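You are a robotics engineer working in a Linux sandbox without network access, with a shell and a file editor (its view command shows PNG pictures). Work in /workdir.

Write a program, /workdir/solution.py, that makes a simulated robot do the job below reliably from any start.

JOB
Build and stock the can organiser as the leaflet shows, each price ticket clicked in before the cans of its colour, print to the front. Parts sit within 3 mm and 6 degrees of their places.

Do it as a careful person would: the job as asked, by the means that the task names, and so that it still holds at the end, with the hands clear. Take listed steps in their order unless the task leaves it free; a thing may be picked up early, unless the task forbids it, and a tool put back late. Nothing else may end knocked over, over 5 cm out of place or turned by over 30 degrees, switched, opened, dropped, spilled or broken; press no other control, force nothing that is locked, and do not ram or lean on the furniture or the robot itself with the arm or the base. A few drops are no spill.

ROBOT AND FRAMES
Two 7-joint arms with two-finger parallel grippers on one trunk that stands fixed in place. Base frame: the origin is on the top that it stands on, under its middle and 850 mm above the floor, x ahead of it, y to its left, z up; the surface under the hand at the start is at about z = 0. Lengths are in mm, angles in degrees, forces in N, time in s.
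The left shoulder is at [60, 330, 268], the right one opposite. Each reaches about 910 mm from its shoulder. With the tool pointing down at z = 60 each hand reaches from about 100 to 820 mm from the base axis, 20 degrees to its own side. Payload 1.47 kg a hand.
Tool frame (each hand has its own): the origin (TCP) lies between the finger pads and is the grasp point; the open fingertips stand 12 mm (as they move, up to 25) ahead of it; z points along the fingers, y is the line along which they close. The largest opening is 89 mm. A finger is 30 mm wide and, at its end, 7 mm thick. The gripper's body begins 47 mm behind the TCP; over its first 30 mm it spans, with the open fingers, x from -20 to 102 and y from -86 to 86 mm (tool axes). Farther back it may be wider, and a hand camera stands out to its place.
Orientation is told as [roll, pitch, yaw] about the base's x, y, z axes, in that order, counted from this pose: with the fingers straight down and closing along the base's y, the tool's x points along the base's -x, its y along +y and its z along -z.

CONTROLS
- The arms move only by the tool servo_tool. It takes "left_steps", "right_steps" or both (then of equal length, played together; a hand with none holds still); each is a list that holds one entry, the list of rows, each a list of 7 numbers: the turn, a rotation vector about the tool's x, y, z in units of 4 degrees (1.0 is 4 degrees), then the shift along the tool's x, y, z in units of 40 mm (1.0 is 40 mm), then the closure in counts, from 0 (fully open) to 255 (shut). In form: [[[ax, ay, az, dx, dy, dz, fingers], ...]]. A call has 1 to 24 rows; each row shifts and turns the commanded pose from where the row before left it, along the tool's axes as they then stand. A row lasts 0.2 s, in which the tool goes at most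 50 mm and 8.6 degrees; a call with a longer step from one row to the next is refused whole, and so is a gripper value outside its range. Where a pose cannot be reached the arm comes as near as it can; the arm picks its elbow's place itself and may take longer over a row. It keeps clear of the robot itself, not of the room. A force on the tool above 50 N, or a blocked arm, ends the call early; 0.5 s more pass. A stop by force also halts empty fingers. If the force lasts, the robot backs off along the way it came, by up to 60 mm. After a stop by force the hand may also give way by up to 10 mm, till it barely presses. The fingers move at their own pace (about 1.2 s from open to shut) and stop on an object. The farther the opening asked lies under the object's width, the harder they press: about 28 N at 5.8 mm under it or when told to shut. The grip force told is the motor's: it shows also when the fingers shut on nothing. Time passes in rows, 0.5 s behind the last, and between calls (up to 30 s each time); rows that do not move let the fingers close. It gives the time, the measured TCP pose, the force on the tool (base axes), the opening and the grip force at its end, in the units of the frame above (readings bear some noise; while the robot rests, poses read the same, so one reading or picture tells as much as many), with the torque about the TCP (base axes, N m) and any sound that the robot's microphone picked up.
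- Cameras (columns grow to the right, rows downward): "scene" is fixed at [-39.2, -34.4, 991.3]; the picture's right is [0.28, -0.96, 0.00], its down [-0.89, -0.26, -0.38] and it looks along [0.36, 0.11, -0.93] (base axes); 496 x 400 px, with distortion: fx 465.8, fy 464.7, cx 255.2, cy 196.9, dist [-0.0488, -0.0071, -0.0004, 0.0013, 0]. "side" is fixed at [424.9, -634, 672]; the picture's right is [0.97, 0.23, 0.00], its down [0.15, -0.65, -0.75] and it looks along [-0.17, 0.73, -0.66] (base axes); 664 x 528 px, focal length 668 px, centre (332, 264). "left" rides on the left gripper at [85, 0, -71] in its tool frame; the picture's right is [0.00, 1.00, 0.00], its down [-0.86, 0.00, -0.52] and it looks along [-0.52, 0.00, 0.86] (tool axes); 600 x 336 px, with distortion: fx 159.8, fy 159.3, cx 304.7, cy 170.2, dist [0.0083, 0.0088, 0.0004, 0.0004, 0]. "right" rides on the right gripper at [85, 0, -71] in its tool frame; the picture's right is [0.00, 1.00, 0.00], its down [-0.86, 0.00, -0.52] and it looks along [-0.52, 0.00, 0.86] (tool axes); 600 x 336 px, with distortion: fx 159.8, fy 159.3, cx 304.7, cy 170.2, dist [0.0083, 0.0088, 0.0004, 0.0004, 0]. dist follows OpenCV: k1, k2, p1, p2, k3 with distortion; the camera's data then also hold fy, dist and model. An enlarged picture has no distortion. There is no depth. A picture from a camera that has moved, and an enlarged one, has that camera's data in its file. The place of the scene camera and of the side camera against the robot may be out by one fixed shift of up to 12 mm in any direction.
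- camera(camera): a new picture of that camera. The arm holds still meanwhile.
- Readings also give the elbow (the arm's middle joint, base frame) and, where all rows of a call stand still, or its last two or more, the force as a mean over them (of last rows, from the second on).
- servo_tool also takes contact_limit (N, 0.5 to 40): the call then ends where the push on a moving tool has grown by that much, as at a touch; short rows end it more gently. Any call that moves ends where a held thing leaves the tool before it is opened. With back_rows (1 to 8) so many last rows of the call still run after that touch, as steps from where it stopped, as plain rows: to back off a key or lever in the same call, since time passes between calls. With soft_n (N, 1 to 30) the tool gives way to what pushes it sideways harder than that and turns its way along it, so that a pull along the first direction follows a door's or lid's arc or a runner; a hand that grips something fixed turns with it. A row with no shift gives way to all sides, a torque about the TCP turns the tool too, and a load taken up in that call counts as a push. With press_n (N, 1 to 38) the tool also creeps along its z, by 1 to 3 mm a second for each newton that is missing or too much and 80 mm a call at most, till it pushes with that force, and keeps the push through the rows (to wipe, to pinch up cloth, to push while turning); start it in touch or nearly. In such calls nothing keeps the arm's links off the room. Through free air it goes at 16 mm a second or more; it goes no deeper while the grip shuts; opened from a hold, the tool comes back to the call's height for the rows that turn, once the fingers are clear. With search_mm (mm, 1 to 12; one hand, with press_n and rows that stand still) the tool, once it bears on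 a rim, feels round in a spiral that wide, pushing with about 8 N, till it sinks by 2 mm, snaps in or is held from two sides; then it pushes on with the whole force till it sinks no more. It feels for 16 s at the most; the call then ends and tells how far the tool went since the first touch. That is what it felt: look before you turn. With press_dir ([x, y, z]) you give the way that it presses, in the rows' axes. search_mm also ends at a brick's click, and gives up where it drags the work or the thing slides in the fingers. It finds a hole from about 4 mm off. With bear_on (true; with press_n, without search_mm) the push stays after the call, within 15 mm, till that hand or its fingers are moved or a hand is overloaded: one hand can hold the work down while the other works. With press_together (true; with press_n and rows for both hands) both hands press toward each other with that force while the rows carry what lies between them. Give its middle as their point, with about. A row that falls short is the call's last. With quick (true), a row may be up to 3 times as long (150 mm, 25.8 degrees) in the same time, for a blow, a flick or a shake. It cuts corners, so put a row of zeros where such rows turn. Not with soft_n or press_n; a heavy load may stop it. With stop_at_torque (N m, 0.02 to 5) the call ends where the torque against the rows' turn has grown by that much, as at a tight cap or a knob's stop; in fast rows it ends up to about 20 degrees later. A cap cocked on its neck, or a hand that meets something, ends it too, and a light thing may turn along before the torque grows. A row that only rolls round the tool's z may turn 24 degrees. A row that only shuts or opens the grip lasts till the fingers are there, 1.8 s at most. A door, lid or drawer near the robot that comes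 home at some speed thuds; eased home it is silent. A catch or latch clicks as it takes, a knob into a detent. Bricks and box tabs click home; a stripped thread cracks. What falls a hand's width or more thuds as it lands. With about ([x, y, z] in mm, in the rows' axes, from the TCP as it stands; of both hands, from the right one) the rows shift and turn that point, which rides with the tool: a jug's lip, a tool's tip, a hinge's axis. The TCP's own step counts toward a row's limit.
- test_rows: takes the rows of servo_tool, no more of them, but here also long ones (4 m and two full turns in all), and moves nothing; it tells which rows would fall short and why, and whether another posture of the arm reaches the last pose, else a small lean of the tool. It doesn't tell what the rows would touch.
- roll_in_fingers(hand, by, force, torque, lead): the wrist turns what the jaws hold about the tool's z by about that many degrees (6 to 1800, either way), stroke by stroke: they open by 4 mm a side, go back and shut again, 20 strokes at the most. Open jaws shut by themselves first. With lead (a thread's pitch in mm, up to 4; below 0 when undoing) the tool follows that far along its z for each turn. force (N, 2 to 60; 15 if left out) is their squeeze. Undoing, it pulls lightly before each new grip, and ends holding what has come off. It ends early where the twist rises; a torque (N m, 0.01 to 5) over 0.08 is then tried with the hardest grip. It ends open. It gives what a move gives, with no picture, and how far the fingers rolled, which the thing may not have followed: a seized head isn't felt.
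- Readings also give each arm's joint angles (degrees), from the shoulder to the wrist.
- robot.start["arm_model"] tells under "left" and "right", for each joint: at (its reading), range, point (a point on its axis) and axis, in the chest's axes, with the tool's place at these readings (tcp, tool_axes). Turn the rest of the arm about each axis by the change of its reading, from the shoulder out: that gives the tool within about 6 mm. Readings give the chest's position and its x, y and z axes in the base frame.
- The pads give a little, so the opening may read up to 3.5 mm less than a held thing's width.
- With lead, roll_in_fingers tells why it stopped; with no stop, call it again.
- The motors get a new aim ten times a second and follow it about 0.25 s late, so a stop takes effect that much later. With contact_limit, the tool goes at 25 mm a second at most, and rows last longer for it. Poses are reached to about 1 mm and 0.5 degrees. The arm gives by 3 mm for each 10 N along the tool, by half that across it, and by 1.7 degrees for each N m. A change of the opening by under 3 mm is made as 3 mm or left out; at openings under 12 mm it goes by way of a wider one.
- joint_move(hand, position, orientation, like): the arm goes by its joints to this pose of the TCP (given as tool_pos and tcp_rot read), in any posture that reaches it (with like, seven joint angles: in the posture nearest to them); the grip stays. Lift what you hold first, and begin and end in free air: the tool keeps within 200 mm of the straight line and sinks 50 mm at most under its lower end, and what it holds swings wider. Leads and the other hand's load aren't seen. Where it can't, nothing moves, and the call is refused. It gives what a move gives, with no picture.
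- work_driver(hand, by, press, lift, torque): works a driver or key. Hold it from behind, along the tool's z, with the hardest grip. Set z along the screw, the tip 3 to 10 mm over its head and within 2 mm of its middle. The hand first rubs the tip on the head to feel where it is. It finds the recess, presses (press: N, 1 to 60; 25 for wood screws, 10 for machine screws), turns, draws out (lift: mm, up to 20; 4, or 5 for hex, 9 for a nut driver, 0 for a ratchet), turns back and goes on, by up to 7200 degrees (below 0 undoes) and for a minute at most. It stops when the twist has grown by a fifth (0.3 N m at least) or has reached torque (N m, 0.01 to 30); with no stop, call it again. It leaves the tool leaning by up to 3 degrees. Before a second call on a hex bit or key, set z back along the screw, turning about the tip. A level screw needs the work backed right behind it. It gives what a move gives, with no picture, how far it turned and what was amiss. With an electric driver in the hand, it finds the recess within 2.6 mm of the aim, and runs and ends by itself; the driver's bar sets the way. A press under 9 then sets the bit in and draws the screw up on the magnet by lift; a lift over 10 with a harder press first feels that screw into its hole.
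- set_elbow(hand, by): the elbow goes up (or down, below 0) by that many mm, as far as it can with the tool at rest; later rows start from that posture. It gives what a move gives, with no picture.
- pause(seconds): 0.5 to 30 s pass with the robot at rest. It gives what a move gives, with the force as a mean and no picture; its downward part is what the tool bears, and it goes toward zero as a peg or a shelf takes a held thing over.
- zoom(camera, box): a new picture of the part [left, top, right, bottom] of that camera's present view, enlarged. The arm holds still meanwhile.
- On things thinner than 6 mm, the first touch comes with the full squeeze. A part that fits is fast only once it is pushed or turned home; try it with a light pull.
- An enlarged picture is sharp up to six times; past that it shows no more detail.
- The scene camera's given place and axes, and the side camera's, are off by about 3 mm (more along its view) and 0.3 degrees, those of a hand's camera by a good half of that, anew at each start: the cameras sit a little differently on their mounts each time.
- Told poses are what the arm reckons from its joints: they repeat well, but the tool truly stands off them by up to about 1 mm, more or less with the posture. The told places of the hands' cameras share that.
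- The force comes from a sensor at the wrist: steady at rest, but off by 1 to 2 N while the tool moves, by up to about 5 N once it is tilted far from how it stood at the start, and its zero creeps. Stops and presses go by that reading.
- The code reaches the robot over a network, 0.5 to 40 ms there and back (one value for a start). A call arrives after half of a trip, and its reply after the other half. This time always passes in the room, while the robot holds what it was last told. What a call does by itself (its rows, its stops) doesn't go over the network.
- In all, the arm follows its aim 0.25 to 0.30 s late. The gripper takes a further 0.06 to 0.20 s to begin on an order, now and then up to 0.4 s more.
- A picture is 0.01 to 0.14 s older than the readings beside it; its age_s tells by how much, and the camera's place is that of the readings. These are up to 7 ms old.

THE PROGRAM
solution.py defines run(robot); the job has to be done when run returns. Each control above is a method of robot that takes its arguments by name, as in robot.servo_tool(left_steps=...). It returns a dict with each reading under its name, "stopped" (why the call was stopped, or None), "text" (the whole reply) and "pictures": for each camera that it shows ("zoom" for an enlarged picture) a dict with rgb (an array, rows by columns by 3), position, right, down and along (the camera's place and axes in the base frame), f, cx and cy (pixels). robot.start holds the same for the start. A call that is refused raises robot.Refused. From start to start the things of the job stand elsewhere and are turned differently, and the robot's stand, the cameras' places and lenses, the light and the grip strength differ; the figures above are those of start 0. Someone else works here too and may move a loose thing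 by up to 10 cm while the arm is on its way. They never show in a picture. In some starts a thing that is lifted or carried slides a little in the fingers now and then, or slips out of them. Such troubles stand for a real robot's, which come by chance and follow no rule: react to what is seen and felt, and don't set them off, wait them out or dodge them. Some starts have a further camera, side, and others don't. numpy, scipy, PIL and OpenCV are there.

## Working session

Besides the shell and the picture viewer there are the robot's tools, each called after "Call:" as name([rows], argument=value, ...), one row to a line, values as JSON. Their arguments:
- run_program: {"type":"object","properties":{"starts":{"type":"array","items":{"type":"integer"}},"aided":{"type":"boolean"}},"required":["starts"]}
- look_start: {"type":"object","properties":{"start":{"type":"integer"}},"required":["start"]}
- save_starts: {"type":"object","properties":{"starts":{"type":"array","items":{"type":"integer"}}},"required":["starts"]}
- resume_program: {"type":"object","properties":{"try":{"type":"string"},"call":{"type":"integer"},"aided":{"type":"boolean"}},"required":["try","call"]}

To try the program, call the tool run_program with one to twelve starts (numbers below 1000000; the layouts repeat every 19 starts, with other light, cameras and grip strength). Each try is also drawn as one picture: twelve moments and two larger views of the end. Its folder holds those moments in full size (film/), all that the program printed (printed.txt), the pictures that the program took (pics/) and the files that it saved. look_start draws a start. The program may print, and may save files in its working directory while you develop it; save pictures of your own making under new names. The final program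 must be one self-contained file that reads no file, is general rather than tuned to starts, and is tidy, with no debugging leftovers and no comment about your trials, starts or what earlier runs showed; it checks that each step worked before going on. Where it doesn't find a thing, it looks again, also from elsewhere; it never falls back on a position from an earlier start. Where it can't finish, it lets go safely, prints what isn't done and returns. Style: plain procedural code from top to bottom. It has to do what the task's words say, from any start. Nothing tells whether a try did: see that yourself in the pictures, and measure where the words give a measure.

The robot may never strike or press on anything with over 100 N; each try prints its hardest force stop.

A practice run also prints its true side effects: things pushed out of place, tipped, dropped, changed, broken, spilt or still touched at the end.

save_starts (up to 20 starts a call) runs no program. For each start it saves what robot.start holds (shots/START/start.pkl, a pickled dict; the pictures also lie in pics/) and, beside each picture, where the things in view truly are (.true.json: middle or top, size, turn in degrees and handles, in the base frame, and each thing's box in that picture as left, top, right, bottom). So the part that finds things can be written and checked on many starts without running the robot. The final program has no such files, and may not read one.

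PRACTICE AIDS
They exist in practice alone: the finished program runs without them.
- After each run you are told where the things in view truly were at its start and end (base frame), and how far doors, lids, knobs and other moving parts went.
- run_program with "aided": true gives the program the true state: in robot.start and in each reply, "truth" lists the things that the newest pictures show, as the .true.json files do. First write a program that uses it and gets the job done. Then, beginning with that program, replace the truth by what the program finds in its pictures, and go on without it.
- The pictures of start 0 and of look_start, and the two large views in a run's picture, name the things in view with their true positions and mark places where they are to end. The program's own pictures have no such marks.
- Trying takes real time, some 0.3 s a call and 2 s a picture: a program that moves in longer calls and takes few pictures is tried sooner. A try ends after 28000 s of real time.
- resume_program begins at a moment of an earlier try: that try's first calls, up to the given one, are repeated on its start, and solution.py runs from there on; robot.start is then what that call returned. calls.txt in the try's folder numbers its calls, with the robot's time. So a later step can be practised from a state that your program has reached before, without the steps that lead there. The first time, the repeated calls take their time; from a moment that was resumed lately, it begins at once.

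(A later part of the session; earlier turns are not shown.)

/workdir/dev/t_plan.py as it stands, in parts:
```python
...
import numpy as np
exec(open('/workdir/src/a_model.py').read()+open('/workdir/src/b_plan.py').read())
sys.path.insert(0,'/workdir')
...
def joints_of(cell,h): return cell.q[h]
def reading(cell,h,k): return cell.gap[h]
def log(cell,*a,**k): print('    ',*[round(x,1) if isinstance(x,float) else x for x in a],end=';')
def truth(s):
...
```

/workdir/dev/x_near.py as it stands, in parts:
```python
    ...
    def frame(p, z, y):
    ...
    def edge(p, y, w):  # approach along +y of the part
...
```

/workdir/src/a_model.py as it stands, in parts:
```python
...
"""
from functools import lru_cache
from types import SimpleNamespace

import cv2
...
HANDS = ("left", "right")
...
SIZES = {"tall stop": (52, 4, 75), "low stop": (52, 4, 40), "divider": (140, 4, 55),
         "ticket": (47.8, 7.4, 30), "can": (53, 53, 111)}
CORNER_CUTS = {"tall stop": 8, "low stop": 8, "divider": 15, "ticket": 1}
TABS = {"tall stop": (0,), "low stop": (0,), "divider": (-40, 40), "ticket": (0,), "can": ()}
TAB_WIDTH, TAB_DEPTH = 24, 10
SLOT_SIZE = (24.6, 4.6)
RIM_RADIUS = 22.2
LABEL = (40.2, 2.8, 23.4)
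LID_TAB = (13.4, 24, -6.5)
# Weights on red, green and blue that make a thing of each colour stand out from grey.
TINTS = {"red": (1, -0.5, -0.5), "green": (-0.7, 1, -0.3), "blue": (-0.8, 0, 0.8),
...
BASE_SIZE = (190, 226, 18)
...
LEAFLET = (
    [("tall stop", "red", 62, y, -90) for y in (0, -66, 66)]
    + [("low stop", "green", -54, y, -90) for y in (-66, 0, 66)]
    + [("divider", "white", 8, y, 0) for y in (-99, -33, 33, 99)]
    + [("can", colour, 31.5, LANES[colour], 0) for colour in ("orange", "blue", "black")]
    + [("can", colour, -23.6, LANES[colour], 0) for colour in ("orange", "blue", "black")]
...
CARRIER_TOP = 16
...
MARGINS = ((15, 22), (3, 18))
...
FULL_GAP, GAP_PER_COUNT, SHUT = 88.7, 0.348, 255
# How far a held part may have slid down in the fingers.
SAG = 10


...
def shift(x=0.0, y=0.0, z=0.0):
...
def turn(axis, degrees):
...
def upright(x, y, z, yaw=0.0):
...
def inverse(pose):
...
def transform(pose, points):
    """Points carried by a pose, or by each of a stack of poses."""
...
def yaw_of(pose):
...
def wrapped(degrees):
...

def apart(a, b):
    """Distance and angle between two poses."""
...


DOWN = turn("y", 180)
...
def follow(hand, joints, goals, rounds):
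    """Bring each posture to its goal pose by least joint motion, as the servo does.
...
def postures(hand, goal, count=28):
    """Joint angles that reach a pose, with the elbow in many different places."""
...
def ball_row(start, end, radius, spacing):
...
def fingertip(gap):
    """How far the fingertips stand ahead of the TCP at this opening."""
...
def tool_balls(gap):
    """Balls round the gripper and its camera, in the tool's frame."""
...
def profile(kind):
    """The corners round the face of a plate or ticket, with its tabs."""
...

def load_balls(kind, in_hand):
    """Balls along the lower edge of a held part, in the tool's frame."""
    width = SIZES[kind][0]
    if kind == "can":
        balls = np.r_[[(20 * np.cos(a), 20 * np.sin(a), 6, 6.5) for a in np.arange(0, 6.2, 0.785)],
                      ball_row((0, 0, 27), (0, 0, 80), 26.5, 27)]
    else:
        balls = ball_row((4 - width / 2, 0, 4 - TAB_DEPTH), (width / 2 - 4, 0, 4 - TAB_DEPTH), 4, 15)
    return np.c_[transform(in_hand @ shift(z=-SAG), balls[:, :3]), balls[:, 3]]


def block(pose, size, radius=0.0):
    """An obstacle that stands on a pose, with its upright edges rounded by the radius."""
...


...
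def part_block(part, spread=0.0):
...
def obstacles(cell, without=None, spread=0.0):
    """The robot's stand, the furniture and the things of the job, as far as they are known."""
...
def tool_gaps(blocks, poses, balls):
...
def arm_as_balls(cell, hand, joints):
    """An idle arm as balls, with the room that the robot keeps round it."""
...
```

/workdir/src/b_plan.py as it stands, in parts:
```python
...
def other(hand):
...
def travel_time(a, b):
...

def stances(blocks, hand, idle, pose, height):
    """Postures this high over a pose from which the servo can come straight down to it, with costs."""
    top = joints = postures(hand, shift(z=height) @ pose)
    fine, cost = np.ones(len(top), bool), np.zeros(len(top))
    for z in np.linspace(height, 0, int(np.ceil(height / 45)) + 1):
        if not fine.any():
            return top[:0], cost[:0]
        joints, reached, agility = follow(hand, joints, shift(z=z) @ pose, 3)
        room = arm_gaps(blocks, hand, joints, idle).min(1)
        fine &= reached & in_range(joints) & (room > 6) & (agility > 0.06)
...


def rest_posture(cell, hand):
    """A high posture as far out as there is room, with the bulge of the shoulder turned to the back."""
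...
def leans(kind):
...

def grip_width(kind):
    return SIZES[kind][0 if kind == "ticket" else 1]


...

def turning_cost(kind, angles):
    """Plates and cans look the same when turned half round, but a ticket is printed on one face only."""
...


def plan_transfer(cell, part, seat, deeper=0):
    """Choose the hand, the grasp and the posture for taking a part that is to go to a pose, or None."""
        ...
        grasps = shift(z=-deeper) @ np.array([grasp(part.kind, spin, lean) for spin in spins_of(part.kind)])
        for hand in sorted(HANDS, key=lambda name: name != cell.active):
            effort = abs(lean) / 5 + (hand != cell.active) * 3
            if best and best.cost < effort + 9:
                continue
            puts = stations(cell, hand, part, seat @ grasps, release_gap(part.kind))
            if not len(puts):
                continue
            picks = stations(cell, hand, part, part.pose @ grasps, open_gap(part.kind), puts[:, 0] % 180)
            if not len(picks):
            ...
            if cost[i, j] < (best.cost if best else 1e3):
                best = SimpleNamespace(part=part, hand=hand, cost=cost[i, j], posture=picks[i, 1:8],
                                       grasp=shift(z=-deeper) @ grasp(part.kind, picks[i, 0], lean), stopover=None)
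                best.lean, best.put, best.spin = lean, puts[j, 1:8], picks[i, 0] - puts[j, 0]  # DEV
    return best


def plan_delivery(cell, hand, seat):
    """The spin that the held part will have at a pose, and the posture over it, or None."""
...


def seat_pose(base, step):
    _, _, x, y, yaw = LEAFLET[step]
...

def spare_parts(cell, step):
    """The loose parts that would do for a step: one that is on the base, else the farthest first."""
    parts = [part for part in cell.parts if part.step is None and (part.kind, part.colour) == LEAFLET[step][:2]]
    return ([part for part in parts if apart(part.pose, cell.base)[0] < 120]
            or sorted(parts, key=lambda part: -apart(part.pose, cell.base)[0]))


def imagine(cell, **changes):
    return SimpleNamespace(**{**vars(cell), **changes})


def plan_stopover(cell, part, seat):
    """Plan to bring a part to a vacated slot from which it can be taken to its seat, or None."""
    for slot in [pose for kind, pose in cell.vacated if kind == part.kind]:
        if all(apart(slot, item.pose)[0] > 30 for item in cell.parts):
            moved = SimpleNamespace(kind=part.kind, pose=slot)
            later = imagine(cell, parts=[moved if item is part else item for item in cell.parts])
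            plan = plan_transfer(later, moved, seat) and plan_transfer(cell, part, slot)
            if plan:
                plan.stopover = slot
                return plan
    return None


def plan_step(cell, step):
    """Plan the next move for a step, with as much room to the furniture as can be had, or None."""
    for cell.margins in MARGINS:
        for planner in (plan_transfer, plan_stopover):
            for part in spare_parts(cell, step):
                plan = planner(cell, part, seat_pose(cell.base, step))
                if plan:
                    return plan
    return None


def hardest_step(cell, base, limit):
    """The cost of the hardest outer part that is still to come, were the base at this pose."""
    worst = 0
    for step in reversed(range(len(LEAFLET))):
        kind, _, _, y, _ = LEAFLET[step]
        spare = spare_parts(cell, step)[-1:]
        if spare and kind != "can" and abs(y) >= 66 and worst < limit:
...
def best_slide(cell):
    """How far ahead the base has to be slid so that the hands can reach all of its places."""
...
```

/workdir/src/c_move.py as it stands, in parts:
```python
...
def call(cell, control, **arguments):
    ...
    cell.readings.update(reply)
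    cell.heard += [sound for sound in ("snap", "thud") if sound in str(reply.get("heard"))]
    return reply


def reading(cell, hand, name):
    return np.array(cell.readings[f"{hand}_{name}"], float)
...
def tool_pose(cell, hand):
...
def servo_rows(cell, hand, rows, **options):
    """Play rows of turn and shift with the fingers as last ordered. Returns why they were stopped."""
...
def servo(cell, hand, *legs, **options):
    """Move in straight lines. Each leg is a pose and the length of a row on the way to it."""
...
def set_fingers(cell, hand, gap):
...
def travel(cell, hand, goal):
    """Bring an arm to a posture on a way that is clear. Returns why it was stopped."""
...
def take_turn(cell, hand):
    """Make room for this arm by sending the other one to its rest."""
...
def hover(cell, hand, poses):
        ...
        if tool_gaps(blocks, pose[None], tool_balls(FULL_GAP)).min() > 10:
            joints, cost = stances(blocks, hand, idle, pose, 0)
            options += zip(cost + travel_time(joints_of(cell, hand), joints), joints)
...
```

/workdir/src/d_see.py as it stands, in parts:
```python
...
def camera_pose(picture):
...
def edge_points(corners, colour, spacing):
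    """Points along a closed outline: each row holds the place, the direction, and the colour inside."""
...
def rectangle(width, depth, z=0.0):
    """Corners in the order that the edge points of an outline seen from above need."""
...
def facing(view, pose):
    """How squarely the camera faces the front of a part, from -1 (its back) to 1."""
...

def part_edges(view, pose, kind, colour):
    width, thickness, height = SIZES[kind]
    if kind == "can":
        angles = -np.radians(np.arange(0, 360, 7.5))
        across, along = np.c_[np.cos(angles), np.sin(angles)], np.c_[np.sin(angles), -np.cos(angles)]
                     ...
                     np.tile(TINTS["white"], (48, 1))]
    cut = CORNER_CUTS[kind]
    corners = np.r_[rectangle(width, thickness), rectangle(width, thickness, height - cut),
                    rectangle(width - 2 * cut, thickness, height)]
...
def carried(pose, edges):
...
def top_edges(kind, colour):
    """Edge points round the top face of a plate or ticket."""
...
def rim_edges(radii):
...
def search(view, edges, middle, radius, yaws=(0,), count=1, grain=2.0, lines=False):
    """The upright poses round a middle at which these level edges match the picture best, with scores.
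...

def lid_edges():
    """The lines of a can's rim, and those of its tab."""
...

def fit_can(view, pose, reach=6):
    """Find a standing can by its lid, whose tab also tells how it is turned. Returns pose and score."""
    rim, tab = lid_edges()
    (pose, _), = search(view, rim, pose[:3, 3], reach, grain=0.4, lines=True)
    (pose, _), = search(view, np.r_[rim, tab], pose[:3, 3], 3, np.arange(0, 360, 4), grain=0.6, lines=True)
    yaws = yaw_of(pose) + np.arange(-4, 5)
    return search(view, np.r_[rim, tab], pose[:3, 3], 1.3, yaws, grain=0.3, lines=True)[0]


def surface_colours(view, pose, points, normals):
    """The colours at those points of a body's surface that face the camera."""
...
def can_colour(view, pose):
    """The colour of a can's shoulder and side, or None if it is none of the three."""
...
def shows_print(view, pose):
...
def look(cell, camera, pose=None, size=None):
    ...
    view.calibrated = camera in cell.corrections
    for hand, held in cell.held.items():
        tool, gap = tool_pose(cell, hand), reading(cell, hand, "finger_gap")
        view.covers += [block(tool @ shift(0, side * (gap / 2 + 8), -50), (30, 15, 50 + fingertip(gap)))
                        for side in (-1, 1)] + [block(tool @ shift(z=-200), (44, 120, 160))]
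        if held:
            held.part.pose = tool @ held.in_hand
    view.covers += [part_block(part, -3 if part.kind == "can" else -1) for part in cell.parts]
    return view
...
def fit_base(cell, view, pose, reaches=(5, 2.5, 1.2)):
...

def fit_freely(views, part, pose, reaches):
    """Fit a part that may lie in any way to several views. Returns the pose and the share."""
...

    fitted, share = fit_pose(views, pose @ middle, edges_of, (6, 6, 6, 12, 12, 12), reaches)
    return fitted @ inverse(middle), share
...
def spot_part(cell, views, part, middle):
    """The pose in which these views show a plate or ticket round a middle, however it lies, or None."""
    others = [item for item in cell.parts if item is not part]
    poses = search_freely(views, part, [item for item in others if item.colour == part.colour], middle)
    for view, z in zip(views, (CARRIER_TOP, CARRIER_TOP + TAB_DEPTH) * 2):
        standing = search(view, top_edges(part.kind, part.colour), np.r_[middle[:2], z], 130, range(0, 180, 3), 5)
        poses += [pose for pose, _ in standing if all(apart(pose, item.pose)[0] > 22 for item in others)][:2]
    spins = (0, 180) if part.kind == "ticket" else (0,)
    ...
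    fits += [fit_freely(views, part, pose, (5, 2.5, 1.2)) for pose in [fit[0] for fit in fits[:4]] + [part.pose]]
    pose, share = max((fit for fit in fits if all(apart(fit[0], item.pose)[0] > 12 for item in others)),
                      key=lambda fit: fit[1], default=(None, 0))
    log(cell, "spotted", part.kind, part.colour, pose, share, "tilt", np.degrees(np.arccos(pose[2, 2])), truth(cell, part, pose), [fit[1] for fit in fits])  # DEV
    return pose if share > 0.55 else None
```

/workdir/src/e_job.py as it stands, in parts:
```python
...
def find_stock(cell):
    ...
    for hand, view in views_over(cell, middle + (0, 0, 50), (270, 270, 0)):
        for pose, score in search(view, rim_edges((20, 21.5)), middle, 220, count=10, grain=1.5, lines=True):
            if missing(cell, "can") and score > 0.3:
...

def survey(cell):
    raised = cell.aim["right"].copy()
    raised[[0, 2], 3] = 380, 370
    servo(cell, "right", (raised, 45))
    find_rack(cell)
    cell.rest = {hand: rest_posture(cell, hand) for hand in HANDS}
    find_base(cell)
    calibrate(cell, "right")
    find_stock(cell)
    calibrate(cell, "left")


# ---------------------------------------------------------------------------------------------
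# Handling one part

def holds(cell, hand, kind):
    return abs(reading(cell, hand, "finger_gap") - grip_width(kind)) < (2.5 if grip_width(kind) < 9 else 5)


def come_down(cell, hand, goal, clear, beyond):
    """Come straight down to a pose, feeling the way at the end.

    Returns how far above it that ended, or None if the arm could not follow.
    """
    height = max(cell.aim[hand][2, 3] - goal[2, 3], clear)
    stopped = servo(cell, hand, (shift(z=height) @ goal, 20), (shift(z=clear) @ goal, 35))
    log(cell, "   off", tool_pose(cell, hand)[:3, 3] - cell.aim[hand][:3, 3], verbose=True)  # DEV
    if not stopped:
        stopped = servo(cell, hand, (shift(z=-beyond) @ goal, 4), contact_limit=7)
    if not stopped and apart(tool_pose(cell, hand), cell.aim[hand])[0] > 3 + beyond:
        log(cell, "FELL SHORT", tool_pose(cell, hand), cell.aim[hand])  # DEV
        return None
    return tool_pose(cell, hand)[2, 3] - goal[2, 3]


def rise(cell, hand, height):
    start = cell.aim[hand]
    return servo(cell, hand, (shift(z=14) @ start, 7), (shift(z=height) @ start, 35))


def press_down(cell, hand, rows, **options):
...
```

```bash
cd /workdir && cp -r src src_bak_024 && python3 - <<'E'
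s=open('src/a_model.py').read()
s=s.replace("from functools import lru_cache\n","from functools import lru_cache\nfrom itertools import islice, product\n")
s=s.replace('''RIM_RADIUS = 22.2
LABEL = (40.2, 2.8, 23.4)
LID_TAB = (13.4, 24, -6.5)
''','''# A ticket's label: width, lower and upper edge. A can's rim: radii. Its pull tab: size and middle.
LABEL = (40.2, 2.8, 23.4)
RIM_RADII = (21, 21.4, 21.8, 22.2, 22.6)
PULL_TAB = ((13.4, 24), (0, -6.2, 108.7))
''')
s=s.replace("SAG = 10\n","SAG = 20\n")
s=s.replace('''def apart(a, b):''','''def unit(vectors):
    return vectors / np.linalg.norm(vectors, axis=-1, keepdims=True)


def tilt_of(pose):
    return np.degrees(np.arccos(np.clip(pose[2, 2], -1, 1)))


def levelled(pose):
    return upright(*pose[:3, 3], yaw_of(pose))


def apart(a, b):''')
old=s[s.index('def load_balls('):s.index('def block(')]
new='''def load_balls(kind, in_hand):
    """Balls round a held part, in the tool's frame."""
    if kind == "can":
        foot = [(20 * np.cos(angle), 20 * np.sin(angle), 6, 6.5) for angle in np.radians(range(0, 360, 45))]
        balls = np.r_[foot, ball_row((0, 0, 27), (0, 0, 80), 26.5, 27)] - (0, 0, SAG, 0)
    else:
        end, low = SIZES[kind][0] / 2 - 4, 4 - TAB_DEPTH - SAG
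        balls = np.r_[ball_row((-end, 0, low), (end, 0, low), 4, 15), np.insert(profile(kind)[:6], 3, 2, axis=1)]
    return np.c_[transform(in_hand, balls[:, :3]), balls[:, 3]]


'''
s=s.replace(old,new)
open('src/a_model.py','w').write(s)

s=open('src/b_plan.py').read()
s=s.replace('''def stances(blocks, hand, idle, pose, height):
    """Postures this high over a pose from which the servo can come straight down to it, with costs."""
    top = joints = postures(hand, shift(z=height) @ pose)
    fine, cost = np.ones(len(top), bool), np.zeros(len(top))
    for z in np.linspace(height, 0, int(np.ceil(height / 45)) + 1):
        if not fine.any():
            return top[:0], cost[:0]
        joints, reached, agility = follow(hand, joints, shift(z=z) @ pose, 3)
''','''def stances(blocks, hand, idle, pose, offset):
    """Postures this far off a pose from which the servo can go straight to it, with costs."""
    top = joints = postures(hand, shift(*offset) @ pose)
    fine, cost = np.ones(len(top), bool), np.zeros(len(top))
    for rest in np.linspace(offset, 0, int(np.ceil(np.linalg.norm(offset) / 45)) + 1):
        if not fine.any():
            return top[:0], cost[:0]
        joints, reached, agility = follow(hand, joints, shift(*rest) @ pose, 3)
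''')
old=s[s.index('def grip_width('):s.index('def turning_cost(')]
new='''def all_grasps(kind):
    """Every way to hold a plate or ticket, each with a cost: by its faces from any side, or by two edges."""
    width, thickness, height = SIZES[kind]
    found = [(grasp(kind, spin, lean), abs(lean) / 5) for lean in leans(kind) for spin in (0, 180)]
    sides = ([(x, height - 14, 0) for x in {0, *TABS[kind]}] + [(x, 0, 180) for x in TABS[kind]]
             + [(side * (width / 2 - 14), height / 2, side * 90) for side in (1, -1)])
    for (x, z, side), lean, spin, back in product(sides, (0, 25, -25, 45, -45), (0, 180), (10, 21)):
        tool = shift(x, 0, z) @ turn("y", side + lean) @ turn("z", spin) @ DOWN @ shift(z=-back)
        found.append((tool, abs(lean) / 5 + back / 3))
    levels, spins = ([height / 2], (0, 180)) if kind == "divider" else ((2, 15, height - 12), (90, -90))
    for z, face, spin, lean, depth in product(levels, (90, -90), spins, (0, 15, -15), (thickness / 2, 10)):
        tips = shift(z=z) @ turn("x", face) @ turn("z", spin) @ shift(z=depth) @ turn("y", lean)
        reach = fingertip(grip_width(kind, tips)) + 15 * np.sin(np.radians(abs(lean))) + 0.4
        found.append((tips @ shift(z=-reach), abs(lean) / depth + 12 - depth / 2))
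    palm = tool_balls(FULL_GAP)[tool_balls(FULL_GAP)[:, 2] < -50]
    room = tool_gaps([block(shift(), SIZES[kind])], np.array([tool for tool, _ in found]), palm)[:, 0]
    return [option for option, free in zip(found, room) if free > 3]


def grip_width(kind, tool):
    """How wide a part is between the fingers, given the tool's pose in its frame."""
    return SIZES[kind][np.argmax(np.abs(tool[:3, 1]))]


def open_gap(width):
    return width + (18 if width < 9 else 11)


def release_gap(width):
    return width + (12 if width < 9 else 6)


def held_part(part, tool):
    return SimpleNamespace(part=part, in_hand=inverse(tool), width=grip_width(part.kind, tool))


def stands(part):
    return tilt_of(part.pose) < 8


def grasp_frame(part):
    """A part that leans a little in its slot is taken as if it stood straight."""
    return levelled(part.pose) if stands(part) else part.pose


def carry_height(cell, part):
    """How far a part is lifted to pass over everything between its two places."""
    tallest = max(SIZES[item.kind][2] for item in cell.parts
                  if item.kind != "can" or part.kind in ("can", "ticket"))
    return tallest + SAG + 4 + (0 if part.kind == "can" else TAB_DEPTH)


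def spins_of(kind):
    return np.arange(0, 360, 7.5 if kind == "can" else 180)


def way_in(tools):
    """The steepest direction from which the open fingers can slide over a part."""
    closing = tools[..., :3, 1]
    return unit((0, 0, 1) - closing * closing[..., 2:])


def room_for(blocks, tools, gap, distances=(0, 12, 30, 60)):
    """The room that the open hand has at these distances on its way in to each of the poses."""
    poses = np.tile(tools, (len(distances), 1, 1, 1))
    poses[..., :3, 3] += np.multiply.outer(distances, way_in(tools))
    return tool_gaps(blocks, poses.reshape(-1, 4, 4), tool_balls(gap)).min(1).reshape(-1, len(tools)).min(0)


def stances_over(cell, hand, part, tool, room):
    """Postures over a pose of the tool that have not failed before: rows of joint angles and cost."""
    idle = arm_as_balls(cell, other(hand), cell.rest[other(hand)])
    joints, cost = stances(obstacles(cell, part), hand, idle, tool, (0, 0, carry_height(cell, part)))
    fresh = [all(np.abs(posture - failed).max() > 12 for failed in cell.failed[hand]) for posture in joints]
    return np.c_[joints, cost + max(9 - room, 0) ** 2 / 5][np.array(fresh, bool)]


def stations(cell, hand, part, tools, gap, wanted=()):
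    """Ways to stand over these poses of the tool, one for each spin of a part: spin, posture and cost."""
    spins, room = spins_of(part.kind), room_for(obstacles(cell, part), tools, gap)
    chosen, found = [], []
    for i in np.argsort(-room):
        distinct = all(abs(wrapped(spins[i] - spin)) > 25 for spin in chosen)
        if room[i] > 1.5 and (distinct or spins[i] % 180 in wanted):
            chosen.append(spins[i])
            found += [(spins[i], *row) for row in stances_over(cell, hand, part, tools[i], room[i])]
    return np.reshape(found, (-1, 9))


'''
s=s.replace(old,new)
s=s.replace('''        for hand in sorted(HANDS, key=lambda name: name != cell.active):
            effort''','''        width = grip_width(part.kind, grasps[0])
        for hand in sorted(HANDS, key=lambda name: name != cell.active):
            effort''')
s=s.replace("seat @ grasps, release_gap(part.kind))","seat @ grasps, release_gap(width))")
s=s.replace("part.pose @ grasps, open_gap(part.kind), puts","grasp_frame(part) @ grasps, open_gap(width), puts")
s=s.replace('''                best = SimpleNamespace(part=part, hand=hand, cost=cost[i, j], posture=picks[i, 1:8],
                                       grasp=shift(z=-deeper) @ grasp(part.kind, picks[i, 0], lean), stopover=None)
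''','''                tool = shift(z=-deeper) @ grasp(part.kind, picks[i, 0], lean)
                best = new_plan(part, hand, tool, picks[i, 1:8], cost[i, j])
''')
s=s.replace('''def plan_transfer(''','''def new_plan(part, hand, tool, posture, cost):
    return SimpleNamespace(part=part, hand=hand, grasp=tool, posture=posture, cost=cost, stopover=None)


def plan_transfer(''')
old=s[s.index('def plan_delivery('):s.index('def seat_pose(')]
new='''def plan_delivery(cell, hand, held, seat):
    """The spin that a held part will have at a pose, the posture over it and the cost, or None."""
    kind = held.part.kind
    tools = np.array([seat @ turn("z", spin) @ inverse(held.in_hand) for spin in spins_of(kind)])
    if tilt_of(tools[0] @ DOWN) > 50:
        return None
    puts = stations(cell, hand, held.part, tools, release_gap(held.width), wanted=[0])
    cost = puts[:, 8] + turning_cost(kind, puts[:, 0]) + travel_time(joints_of(cell, hand), puts[:, 1:8])
    if not len(puts) or cost.min() > 1e3:
        return None
    best = puts[np.argmin(cost)]
    return SimpleNamespace(spin=best[0], posture=best[1:8], cost=cost.min())


def hands_clear(kind, giving, taking):
    """Whether one hand can take a part by one grasp while the other holds it by another."""
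    a = tool_balls(release_gap(grip_width(kind, giving)))
    b = tool_balls(open_gap(grip_width(kind, taking)))
    gap = cdist(transform(giving, a[:, :3]), transform(taking, b[:, :3])) - a[:, 3:] - b[:, 3]
    return gap.min() > 4 and gap[a[:, 3] > 10][:, b[:, 3] > 10].min() > 30


def hand_overs(kind, tool):
    """How often a part that is held by this grasp has to change hands before it is held from the top."""
    if tilt_of(tool @ DOWN) < 50:
        return 0
    tops = [shift(x) @ grasp(kind, spin, lean) for x in TABS[kind] for spin in (0, 180) for lean in (0, 25, -25)]
    return 1 if any(hands_clear(kind, tool, top) for top in tops) else 2


def plan_pick_up(cell, part, seat):
    """Choose the hand, the grasp and the posture for picking up a plate or ticket however it lies, or None."""
    if part.kind == "can":
        return None
    blocks, pose = obstacles(cell, part), grasp_frame(part)
    lowest = transform(pose, profile(part.kind))[:, 2].min() - abs(pose[2, 1]) * SIZES[part.kind][1] / 2
    floor = block(shift(*pose[:2, 3], min(lowest, CARRIER_TOP) - 50), (400, 400, 50))
    options = []
    for tool, cost in all_grasps(part.kind):
        tilt, gap = tilt_of(pose @ tool @ DOWN), open_gap(grip_width(part.kind, tool))
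        if tilt < 62 and room_for(blocks + [floor], (pose @ tool)[None], gap)[0] > 0.5:
            room = room_for(blocks, (pose @ tool)[None], gap, (6, 18, 36, 60))[0]
            options.append((cost + tilt / 8 + 10 * hand_overs(part.kind, tool), tool, room))
    best = None
    for (effort, tool, room), hand in product(sorted(options, key=lambda option: option[0]), HANDS):
        if best and best.cost < effort + 3:
            break
        if hand_overs(part.kind, tool) == 0 and not plan_delivery(cell, hand, held_part(part, tool), seat):
            effort += 12
        for row in stances_over(cell, hand, part, pose @ tool, room):
            if not best or effort + row[7] < best.cost:
                best = new_plan(part, hand, tool, row[:7], effort + row[7])
                best.lean = "fallen", tilt_of(pose @ tool @ DOWN), hand_overs(part.kind, tool), grip_width(part.kind, tool), room, len(options)  # DEV
    return best


def plan_meeting(cell, part, grasps):
    """Where in the air both hands can hold a part by these grasps: its pose, and the postures to start from."""
    left, right = grasps["left"], grasps["right"]
    across = unit(right[:3, 2] - left[:3, 2])
    ahead = unit(np.cross(left[:3, 2] + 0.01 * left[:3, 0], across))
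    middle = shift(*(left[:3, 3] + right[:3, 3]) / 2)
    middle[:3, :3] = np.transpose([ahead, across, np.cross(ahead, across)])
    blocks, best, lowest = obstacles(cell, part), None, np.inf
    for yaw, pitch, y, x, z in product((0, 25, -25), (0, -30, 30), (0, 70, -70), (300, 380), (290, 390)):
        pose = upright(x, y, z, yaw) @ turn("y", pitch) @ inverse(middle)
        idle, starts, total = arm_as_balls(cell, other(cell.active), cell.rest[other(cell.active)]), {}, 0
        for hand in (cell.active, other(cell.active)):
            tool = pose @ grasps[hand]
            if total > lowest or tool_gaps(blocks, tool[None], tool_balls(FULL_GAP)).min() < 25:
                break
            joints, cost = stances(blocks, hand, idle, tool, -70 * tool[:3, 2])
            if not len(joints):
                break
            starts[hand], total = joints[np.argmin(cost)], total + cost.min()
            idle = arm_as_balls(cell, hand, follow(hand, [starts[hand]], tool, 6)[0][0])
        if len(starts) == 2 and total < lowest:
            best, lowest = (pose, starts), total
    log(cell, "  meeting", lowest, best and transform(best[0], [(0, 0, 0)]))  # DEV
    return best


def plan_hand_over(cell, seat):
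    """The grasp with which the other hand is to take over the held part, and where they meet, or None."""
    held, taker = cell.held[cell.active], other(cell.active)
    kind, giving, options = held.part.kind, inverse(held.in_hand), []
    for taking, cost in all_grasps(kind) if kind != "can" else ():
        if hands_clear(kind, giving, taking):
            delivery = plan_delivery(cell, taker, held_part(held.part, taking), seat)
            if delivery or hand_overs(kind, taking) == 1:
                options.append((cost + (delivery.cost if delivery else 60), taking))
    log(cell, "  hand-over options", sorted(option[0] for option in options)[:5])  # DEV
    for _, taking in sorted(options, key=lambda option: option[0])[:6]:
        meeting = plan_meeting(cell, held.part, {cell.active: giving, taker: taking})
        if meeting:
            return SimpleNamespace(grasp=taking, pose=meeting[0], postures=meeting[1])
    return None


'''
s=s.replace(old,new)
old=s[s.index('def spare_parts('):s.index('def hardest_step(')]
new='''def spare_parts(cell, step):
    """The loose parts that would do for a step: those that lie about, then the farthest first."""
    def order(part):
        distance = apart(part.pose, cell.base)[0]
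        return stands(part) and distance > 120, -distance

    parts = [part for part in cell.parts if part.step is None and (part.kind, part.colour) == LEAFLET[step][:2]]
    return sorted(parts, key=order)


def imagine(cell, **changes):
    return SimpleNamespace(**{**vars(cell), **changes})


def free_slots(cell, part):
    """The places in the rack or on the tray where such a part has stood, and none stands now."""
    others = [item.pose for item in cell.parts if item is not part]
    return [slot for kind, slot in cell.vacated
            if kind == part.kind and all(apart(slot, pose)[0] > 35 for pose in others)]


def stopovers(cell, part, seat):
    """The free slots from which a part could be taken to its seat."""
    for slot, spin in product(free_slots(cell, part), (0, 180) if part.kind == "ticket" else (0,)):
        moved = SimpleNamespace(kind=part.kind, pose=slot @ turn("z", spin))
        later = imagine(cell, parts=[moved if item is part else item for item in cell.parts])
        if plan_transfer(later, moved, seat):
            yield moved.pose


def plan_stopover(cell, part, seat):
    """Plan to bring a part to a slot from which it can be taken to its seat, or None."""
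    for slot in stopovers(cell, part, seat):
        plan = plan_transfer(cell, part, slot)
        if plan:
            plan.stopover = slot
            return plan
    return None


def plan_step(cell, step):
    """Plan the next move for a step, with as much room to the furniture as can be had, or None."""
    seat = seat_pose(cell.base, step)
    for planners in ((plan_transfer, plan_stopover), (plan_pick_up,)):
        for cell.margins, planner, part in product(MARGINS, planners, spare_parts(cell, step)):
            plan = (planner if stands(part) else plan_pick_up)(cell, part, seat)
            if plan:
                return plan
    return None


'''
s=s.replace(old,new)
s=s.replace("spare = spare_parts(cell, step)[-1:]","spare = [part for part in spare_parts(cell, step) if stands(part)][-1:]")
open('src/b_plan.py','w').write(s)

s=open('src/c_move.py').read()
s=s.replace("joints, cost = stances(blocks, hand, idle, pose, 0)","joints, cost = stances(blocks, hand, idle, pose, (0, 0, 0))")
s=s.replace('''reply.get("heard"))]
    return reply''','''reply.get("heard"))]
    for hand, held in cell.held.items():
        if held:
            held.part.pose = tool_pose(cell, hand) @ held.in_hand
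    return reply''')
open('src/c_move.py','w').write(s)

s=open('src/d_see.py').read()
old=s[s.index('''    if kind == "can":
        angles = -np.radians(np.arange(0, 360, 7.5))'''):s.index('    cut = CORNER_CUTS[kind]\n    corners = np.r_[rectangle(width, thickness), rect')]
s=s.replace(old,'')
s=s.replace('''def part_edges(view, pose, kind, colour):
''','''def part_edges(view, pose, kind, colour):
    """Edge points round a plate or ticket, with its tabs if it has fallen, and round its label."""
''')
old=s[s.index('def lid_edges('):s.index('def surface_colours(')]
new='''def fit_can(view, pose, reach=6):
    """Find a standing can by its lid, whose pull tab also tells how it is turned. Returns pose and score."""
    rim = rim_edges(RIM_RADII)
    lid = np.r_[rim, edge_points(rectangle(*PULL_TAB[0]) + PULL_TAB[1], "white", 0.2)]
    (pose, _), = search(view, rim, pose[:3, 3], reach, grain=0.4, lines=True)
    (pose, _), = search(view, lid, pose[:3, 3], 3, np.arange(0, 360, 4), grain=0.6, lines=True)
    return search(view, lid, pose[:3, 3], 1.3, yaw_of(pose) + np.arange(-4, 5), grain=0.3, lines=True)[0]


'''
s=s.replace(old,new)
s=s.replace('''    for hand, held in cell.held.items():
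        tool, gap''','''    for hand in HANDS:
        tool, gap''')
s=s.replace('''        if held:
            held.part.pose = tool @ held.in_hand
''','')
s=s.replace("def fit_freely(views, part, pose, reaches):","def fit_freely(views, part, pose, reaches, doubt=(6, 6, 6, 12, 12, 12)):")
s=s.replace("edges_of, (6, 6, 6, 12, 12, 12), reaches)","edges_of, doubt, reaches)")
s=s.replace("    return pose if share > 0.55 else None\n",'''    return pose if share > 0.48 else None


def spot_can(cell, views, part, middle):
    """The pose in which these views show a standing can round a middle, or None."""
    rim, best, highest = rim_edges(RIM_RADII[::2]), None, 0.25
    for view, z in product(views[:2], (0, CARRIER_TOP)):
        for pose, _ in search(view, rim, np.r_[middle[:2], z], 130, count=8, grain=1.5, lines=True):
            colours = [can_colour(some, pose) for some in views]
            if colours.count(part.colour) > 1 and all(apart(pose, item.pose)[0] > 24 for item in cell.parts):
                score = np.mean([search(some, rim, pose[:3, 3], 2, grain=1, lines=True)[0][1] for some in views])
                log(cell, "can spotted", pose, score, colours, verbose=True)  # DEV
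                if score > highest:
                    best, highest = pose, score
    return best
''')
s=s.replace('''    others = [item for item in cell.parts if item is not part]
    poses = search_freely(views, part, [item for item in others if''','''    poses = search_freely(views, part, [item for item in cell.parts if''')
s=s.replace("> 22 for item in others)","> 22 for item in cell.parts)").replace("> 12 for item in others)","> 12 for item in cell.parts)")
open('src/d_see.py','w').write(s)

s=open('src/e_job.py').read()
head=s[:s.index('def survey(')]
head=head.replace("rim_edges((20, 21.5))","rim_edges(RIM_RADII[::2])")
tail='''def survey(cell):
    raised = cell.aim["right"].copy()
    raised[[0, 2], 3] = 380, 370
    servo(cell, "right", (raised, 45))
    find_rack(cell)
    cell.rest = {hand: rest_posture(cell, hand) for hand in HANDS}
    find_base(cell)
    calibrate(cell, "right")
    find_stock(cell)
    calibrate(cell, "left")


def follow_carrier(cell, view, part, radius=0):
    """Note how the rack or the tray that a part came in has moved, by what still stands in it."""
    kinds = ("can", "ticket") if part.kind in ("can", "ticket") else ("tall stop", "low stop", "divider")
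    group = [item for item in cell.parts if item.kind in kinds and item.step is None and stands(item)]
    members = [item for item in group if item.kind != "can"]
    if not members:
        return
    middle = shift(*np.mean([item.pose[:2, 3] for item in members], 0), CARRIER_TOP)
    move, share = fit_parts(view, middle, members)
    if share < 0.4 and radius:
        tops = [carried(levelled(inverse(middle) @ item.pose), top_edges(item.kind, item.colour)) for item in members]
        (pose, _), = search(view, np.concatenate(tops), middle[:3, 3], radius, range(-60, 61, 2))
        moved = [new_part(item.kind, item.colour, pose @ inverse(middle) @ item.pose) for item in members]
        move, share = fit_parts(imagine(view, covers=[part_block(item, -1) for item in moved]), pose, moved)
        move = move @ pose @ inverse(middle)
    log(cell, "  carrier", apart(move @ middle, middle), share, verbose=not radius)  # DEV
    if share > 0.5:
        for item in [item for item in group if item is not part] + [part]:
            item.pose = move @ item.pose
        cell.vacated = [(kind, move @ slot if kind in kinds else slot) for kind, slot in cell.vacated]


def find_again(cell, part, last=None):
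    """Look from several sides for a part that has gone from its place, or fell on its way from there."""
    log(cell, "LOST", part.kind, part.colour, part.pose, last, cell.heard)  # DEV
    cell.parts = [item for item in cell.parts if item is not part]
    if last is None:
        for _, view in islice(views_over(cell, part.pose[:3, 3], (440, 440, 60)), 1):
            follow_carrier(cell, view, part, 130)
    first = part.pose[:2, 3]
    last = first if last is None else last[:2]
    places = list(np.linspace(last, first, int(np.ceil(np.linalg.norm(last - first) / 150)) + 1))
    spot, level, height = (spot_can, 110, 330) if part.kind == "can" else (spot_part, CARRIER_TOP, 240)
    for place in places + [last + step for step in ((0, 150), (0, -150), (-130, 0), (130, 0))]:
        middle = np.r_[place, level]
        views = [view for _, view in islice(views_over(cell, middle, (260, 260, 40), height, -30), 4)]
        pose = spot(cell, views, part, middle) if len(views) > 1 else None
        if pose is not None:
            part.pose = pose
            cell.parts.append(part)
            return
    raise RuntimeError(f"a {part.colour} {part.kind} was not found again")


def measure_part(view, part):
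    """Where a view shows a part that is about where it should be, or None."""
    if part.kind == "can":
        pose, share = fit_can(view, part.pose)
        view.share = share  # DEV
        return pose if share > 0.28 else None
    if not stands(part):
        pose, share = fit_freely([view], part, part.pose, (2.5, 1.2), (1, 1, 1, 0.5, 0.5, 0.5))
        view.share = share  # DEV
        return pose if share > 0.45 else None
    # A plate may lean either way in its slot.
    fits = [fit_freely([view], part, levelled(part.pose) @ turn("x", lean), (5, 2.5, 1.2), (9, 9, 0, 3, 0, 9))
            for lean in ((0,) if part.kind == "ticket" else (0, 4.5, -4.5))]
    pose, share = fits[0] if fits[0][1] > 0.9 else max(fits, key=lambda fit: fit[1])
    view.share = share  # DEV
    return pose if share > 0.55 else None


def see_part(cell, part):
    """Measure a part afresh from above. Returns whether it is still about where it was."""
    width, _, height = SIZES[part.kind]
    depth = 150 if "stop" in part.kind and stands(part) and part.step is None else 60
    view = look(cell, cell.active, part.pose, (width + 30, depth, height))
    if part.kind not in ("can", "ticket") and stands(part) and part.step is None:
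        follow_carrier(cell, view, part)
    pose = measure_part(view, part)
    log(cell, "  seen", pose, view.share, pose is not None and apart(pose, part.pose), pose is not None and tilt_of(pose), truth(cell, part, pose))  # DEV
    if pose is None:
        return False
    part.pose = pose
    if part.kind == "ticket" and shows_print(view, pose) not in (facing(view, pose) > 0, None):
        part.pose = pose @ turn("z", 180)
        log(cell, "PRINT FLIPPED")  # DEV
    return True


def see_base(cell):
    """Measure the base afresh from above. Returns whether it is still about where it was."""
    view = look(cell, cell.active, cell.base, (*BASE_SIZE[:2], 60))
    pose, share = fit_base(cell, view, cell.base)
    log(cell, "  base", pose, "moved", apart(pose, cell.base), share, verbose=share > 0.6)  # DEV
    if share > 0.45:
        move_base(cell, pose)
    return share > 0.45


# ---------------------------------------------------------------------------------------------
# Handling one part

def holds(cell, hand):
    return reading(cell, hand, "finger_gap") > 1.5


def shut_on(cell, hand, width):
    """Shut the fingers. Returns whether they have met something of this width."""
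    set_fingers(cell, hand, 0)
    log(cell, "  grip", reading(cell, hand, "finger_gap"), reading(cell, hand, "contact_force"), verbose=True)  # DEV
    return abs(reading(cell, hand, "finger_gap") - width) < (2.5 if width < 9 else 4)


def come_down(cell, hand, goal, clear, beyond):
    """Come down to a pose, feeling the way over the last stretch and a little beyond.

    Returns how far short of the pose that ended, or None if the arm could not follow.
    """
    way = way_in(goal)
    near = shift(*way * clear) @ goal
    height = max(cell.aim[hand][2, 3] - near[2, 3], 0)
    stopped = (servo(cell, hand, (shift(z=height) @ near, 20), (near, 35))
               or servo(cell, hand, (shift(*way * -beyond) @ goal, 4), contact_limit=7))
    if not stopped and apart(tool_pose(cell, hand), cell.aim[hand])[0] > 3 + beyond:
        log(cell, "FELL SHORT", tool_pose(cell, hand), cell.aim[hand])  # DEV
        return None
    return (tool_pose(cell, hand) - goal)[:3, 3] @ way


def rise(cell, hand, height, way=(0, 0, 1)):
    start = cell.aim[hand]
    clear = shift(*np.multiply(way, 14)) @ start
    return servo(cell, hand, (clear, 7), (shift(z=height - 14) @ clear, 35))


def press_down(cell, hand, rows, **options):
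    down = tool_pose(cell, hand)[:3, :3].T @ (0, 0, -1)
    stopped = servo_rows(cell, hand, np.zeros((rows, 6)), press_dir=down.tolist(), **options)
    cell.aim[hand] = tool_pose(cell, hand)
    log(cell, "   pressed", options, cell.aim[hand][:3, 3], reading(cell, hand, "contact_force"), cell.heard)  # DEV
    return stopped or ""


def grip(cell, plan):
    """Take hold of a part. Returns whether the fingers have it."""
    hand, part, width = plan.hand, plan.part, grip_width(plan.part.kind, plan.grasp)
    take_turn(cell, hand)
    set_fingers(cell, hand, open_gap(width))
    if travel(cell, hand, plan.posture):
        cell.failed[hand].append(plan.posture)
        return False
    before, over = part.pose, cell.aim[hand]
    if not see_part(cell, part):
        if part.step is None:
            find_again(cell, part)
        else:
            find_base(cell)
        return False
    if part.kind == "can":
        plan.grasp = turn("z", yaw_of(before) - yaw_of(part.pose)) @ plan.grasp
    elif apart(before, part.pose)[1] > 15:
        return False
    goal = grasp_frame(part) @ plan.grasp
    above = come_down(cell, hand, goal, 36, 0 if stands(part) else 6)
    log(cell, "  reached", above, reading(cell, hand, "contact_force"), verbose=stands(part))  # DEV
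    if above is not None and above < 3:
        if not stands(part):
            # The fingertips may touch the ground, and they advance as they shut.
            advance = fingertip(width) - fingertip(open_gap(width))
            servo(cell, hand, (shift(*way_in(goal) * (advance + 0.5)) @ tool_pose(cell, hand), 3))
        if shut_on(cell, hand, width):
            missed = (inverse(goal) @ tool_pose(cell, hand))[:3, 3] * (1, 0, 1)
            cell.held[hand] = held_part(part, plan.grasp @ shift(*missed))
            return True
    log(cell, "GRIP FAILED", above, tool_pose(cell, hand), reading(cell, hand, "finger_gap"))  # DEV
    if above is None or not stands(part):
        cell.failed[hand].append(plan.posture)
    set_fingers(cell, hand, open_gap(width))
    rise(cell, hand, over[2, 3] - cell.aim[hand][2, 3], way_in(goal))
    return False


def let_go(cell, hand):
    """Take the weight off the hand, open it, and rise."""
    held = cell.held[hand]
    if reading(cell, hand, "contact_force")[2] > 1.5:
        eased = cell.aim[hand].copy()
        eased[2, 3] = tool_pose(cell, hand)[2, 3] + 0.5
        servo(cell, hand, (eased, 5))
    log(cell, "  let go", reading(cell, hand, "contact_force"), verbose=True)  # DEV
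    set_fingers(cell, hand, release_gap(held.width))
    cell.held[hand] = None
    rise(cell, hand, carry_height(cell, held.part))


def hand_over(cell, seat):
    """Pass the held part to the other hand, which takes it by a better grasp."""
    giver, taker = cell.active, other(cell.active)
    held, plan = cell.held[giver], plan_hand_over(cell, seat)
    if plan is None:
        raise RuntimeError(f"no hand can bring the {held.part.kind} to its place")
    taking = held_part(held.part, plan.grasp)
    set_fingers(cell, taker, open_gap(taking.width))
    if travel(cell, giver, plan.postures[giver]) or servo(cell, giver, (plan.pose @ inverse(held.in_hand), 20)):
        return
    goal = held.part.pose @ plan.grasp
    if holds(cell, giver) and not travel(cell, taker, plan.postures[taker]):
        stopped = (servo(cell, taker, (goal @ shift(z=-40), 15)) or servo(cell, taker, (goal, 4), contact_limit=7))
        log(cell, "  taker", stopped, (inverse(goal) @ tool_pose(cell, taker))[:3, 3], truth(cell, held.part))  # DEV
        if apart(tool_pose(cell, taker), goal)[0] < 3 and shut_on(cell, taker, taking.width):
            cell.held, cell.active = {giver: None, taker: taking}, taker
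        empty = other(cell.active)
        set_fingers(cell, empty, release_gap(held.width) if empty == giver else open_gap(taking.width))
        servo(cell, empty, (cell.aim[empty] @ shift(z=-30), 7), (cell.aim[empty] @ shift(z=-70), 20))
        log(cell, "HANDED OVER", cell.active == taker)  # DEV
    take_turn(cell, cell.active)


def is_caught(cell, hand):
    """Feel whether the tabs of the held part are in their slots: there they cannot be moved aside."""
    held, start = cell.held[hand], cell.aim[hand].copy()
    aside = (start @ held.in_hand)[:3, 0 if held.part.kind == "divider" else 1] * (7, 7, 0)
    start[2, 3] = tool_pose(cell, hand)[2, 3] + 2.5
    servo(cell, hand, (start, 5))
    caught = servo(cell, hand, (shift(*aside) @ start, 1), contact_limit=4) is not None
    log(cell, "  caught", caught, tool_pose(cell, hand)[:3, 3] - start[:3, 3], reading(cell, hand, "contact_force"))  # DEV
    servo(cell, hand, (start, 5), (shift(z=-2.5) @ start, 3))
    return caught


def find_slot(cell, hand, goal):
    """Bring the tabs of the held part into their slots, feeling for them if need be."""
    along = unit((goal @ cell.held[hand].in_hand)[:3, 0] * (1, 1, 0))
    for offset in (0, 5, -5, 10, -10):
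        aim = shift(*along * offset) @ goal
        above = come_down(cell, hand, aim, TAB_DEPTH + SAG + 6, 12)
        log(cell, "  down", above, offset, reading(cell, hand, "contact_force"), cell.heard)  # DEV
        if above is None or not holds(cell, hand):
            return False
        # A part that stops too high either stands on the rim or has slid down in the fingers.
        if above > 2.5 and (above < 7.5 or is_caught(cell, hand)):
            press_down(cell, hand, 3, press_n=10)
        elif above > 2.5 and "sank" not in press_down(cell, hand, 2, press_n=12, search_mm=4):
            if "snap" not in cell.heard and not is_caught(cell, hand):
                rise(cell, hand, 14)
                continue
        return True
    return False


def click_home(cell, hand):
    """Press the held ticket down until it clicks, or at least holds against a light pull."""
    for force in (14, 22, 32):
        if "snap" not in cell.heard:
            press_down(cell, hand, 5, press_n=force)
    if "snap" in cell.heard:
        return True
    servo(cell, hand, (shift(z=0.5) @ tool_pose(cell, hand), 3))
    return servo(cell, hand, (shift(z=5) @ cell.aim[hand], 0.5), contact_limit=3) is not None


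def insert(cell, hand, seat, click):
    """Lower the held part into a place. Returns whether it went home."""
    goal = seat @ inverse(cell.held[hand].in_hand)
    cell.heard = []
    if cell.held[hand].part.kind == "can":
        above = come_down(cell, hand, goal, 100, 12)
        log(cell, "  down", above, reading(cell, hand, "contact_force"), cell.heard)  # DEV
        return above is not None and above < SAG + 5 and holds(cell, hand)
    return find_slot(cell, hand, goal) and (not click or click_home(cell, hand))


def deliver(cell, step, stopover):
    """Carry the held part to its seat, or to a stopover, and put it in. Returns False if it slips out."""
    part, misses = cell.held[cell.active].part, 0
    for _ in range(9):
        hand, seat = cell.active, seat_pose(cell.base, step)
        if not holds(cell, hand):
            return False
        plan = plan_delivery(cell, hand, cell.held[hand], seat if stopover is None else stopover)
        if plan is None or misses == 2:
            slots = (slot for slot in stopovers(cell, part, seat) if plan_delivery(cell, hand, cell.held[hand], slot))
            stopover, misses = next(slots, None) if tilt_of(cell.held[hand].in_hand @ DOWN) < 50 else None, 0
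            log(cell, "NO DELIVERY", stopover)  # DEV
            if stopover is None and plan is None:
                hand_over(cell, seat)
        elif travel(cell, hand, plan.posture):
            cell.failed[hand] += [plan.posture] if holds(cell, hand) else []
        elif stopover is None and not see_base(cell):
            find_base(cell)
        else:
            look(cell, hand, part.pose, (90, 90, 50)) if "truth" in cell.readings else None  # DEV
            log(cell, "  load", truth(cell, part))  # DEV
            over = cell.aim[hand]
            seat = (seat_pose(cell.base, step) if stopover is None else stopover) @ turn("z", plan.spin)
            if insert(cell, hand, seat, click=part.kind == "ticket" and stopover is None):
                let_go(cell, hand)
                part.pose, part.step = seat, step if stopover is None else None
                return True
            rise(cell, hand, over[2, 3] - cell.aim[hand][2, 3])
            misses += 1
    raise RuntimeError(f"the {part.kind} does not go into its place")


# ---------------------------------------------------------------------------------------------
# The job

def misfit(cell, part, pose):
    """How far the middle of a part at this pose is from where it belongs."""
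    middle = shift(z=SIZES[part.kind][2] / 2)
    return apart(pose @ middle, seat_pose(cell.base, part.step) @ middle)[0]


def is_off(cell, part, pose):
    """Whether a can stands too far aside, or a plate leans in its slot."""
    if part.kind == "can":
        return misfit(cell, part, pose) > 1.6
    return part.kind != "ticket" and tilt_of(pose) > 2.5


def settle(cell, part):
    """Check a part that has been put in, and right it if need be. One that is out of its place is loose again."""
    for _ in range(3):
        if not see_part(cell, part) and part.kind != "ticket":
            if not see_base(cell):
                find_base(cell)
            find_again(cell, part, part.pose[:3, 3])
        log(cell, "  check", inverse(seat_pose(cell.base, part.step)) @ part.pose, misfit(cell, part, part.pose), tilt_of(part.pose))  # DEV
        if misfit(cell, part, part.pose) > 7 or not stands(part):
            log(cell, "OUT OF ITS PLACE")  # DEV
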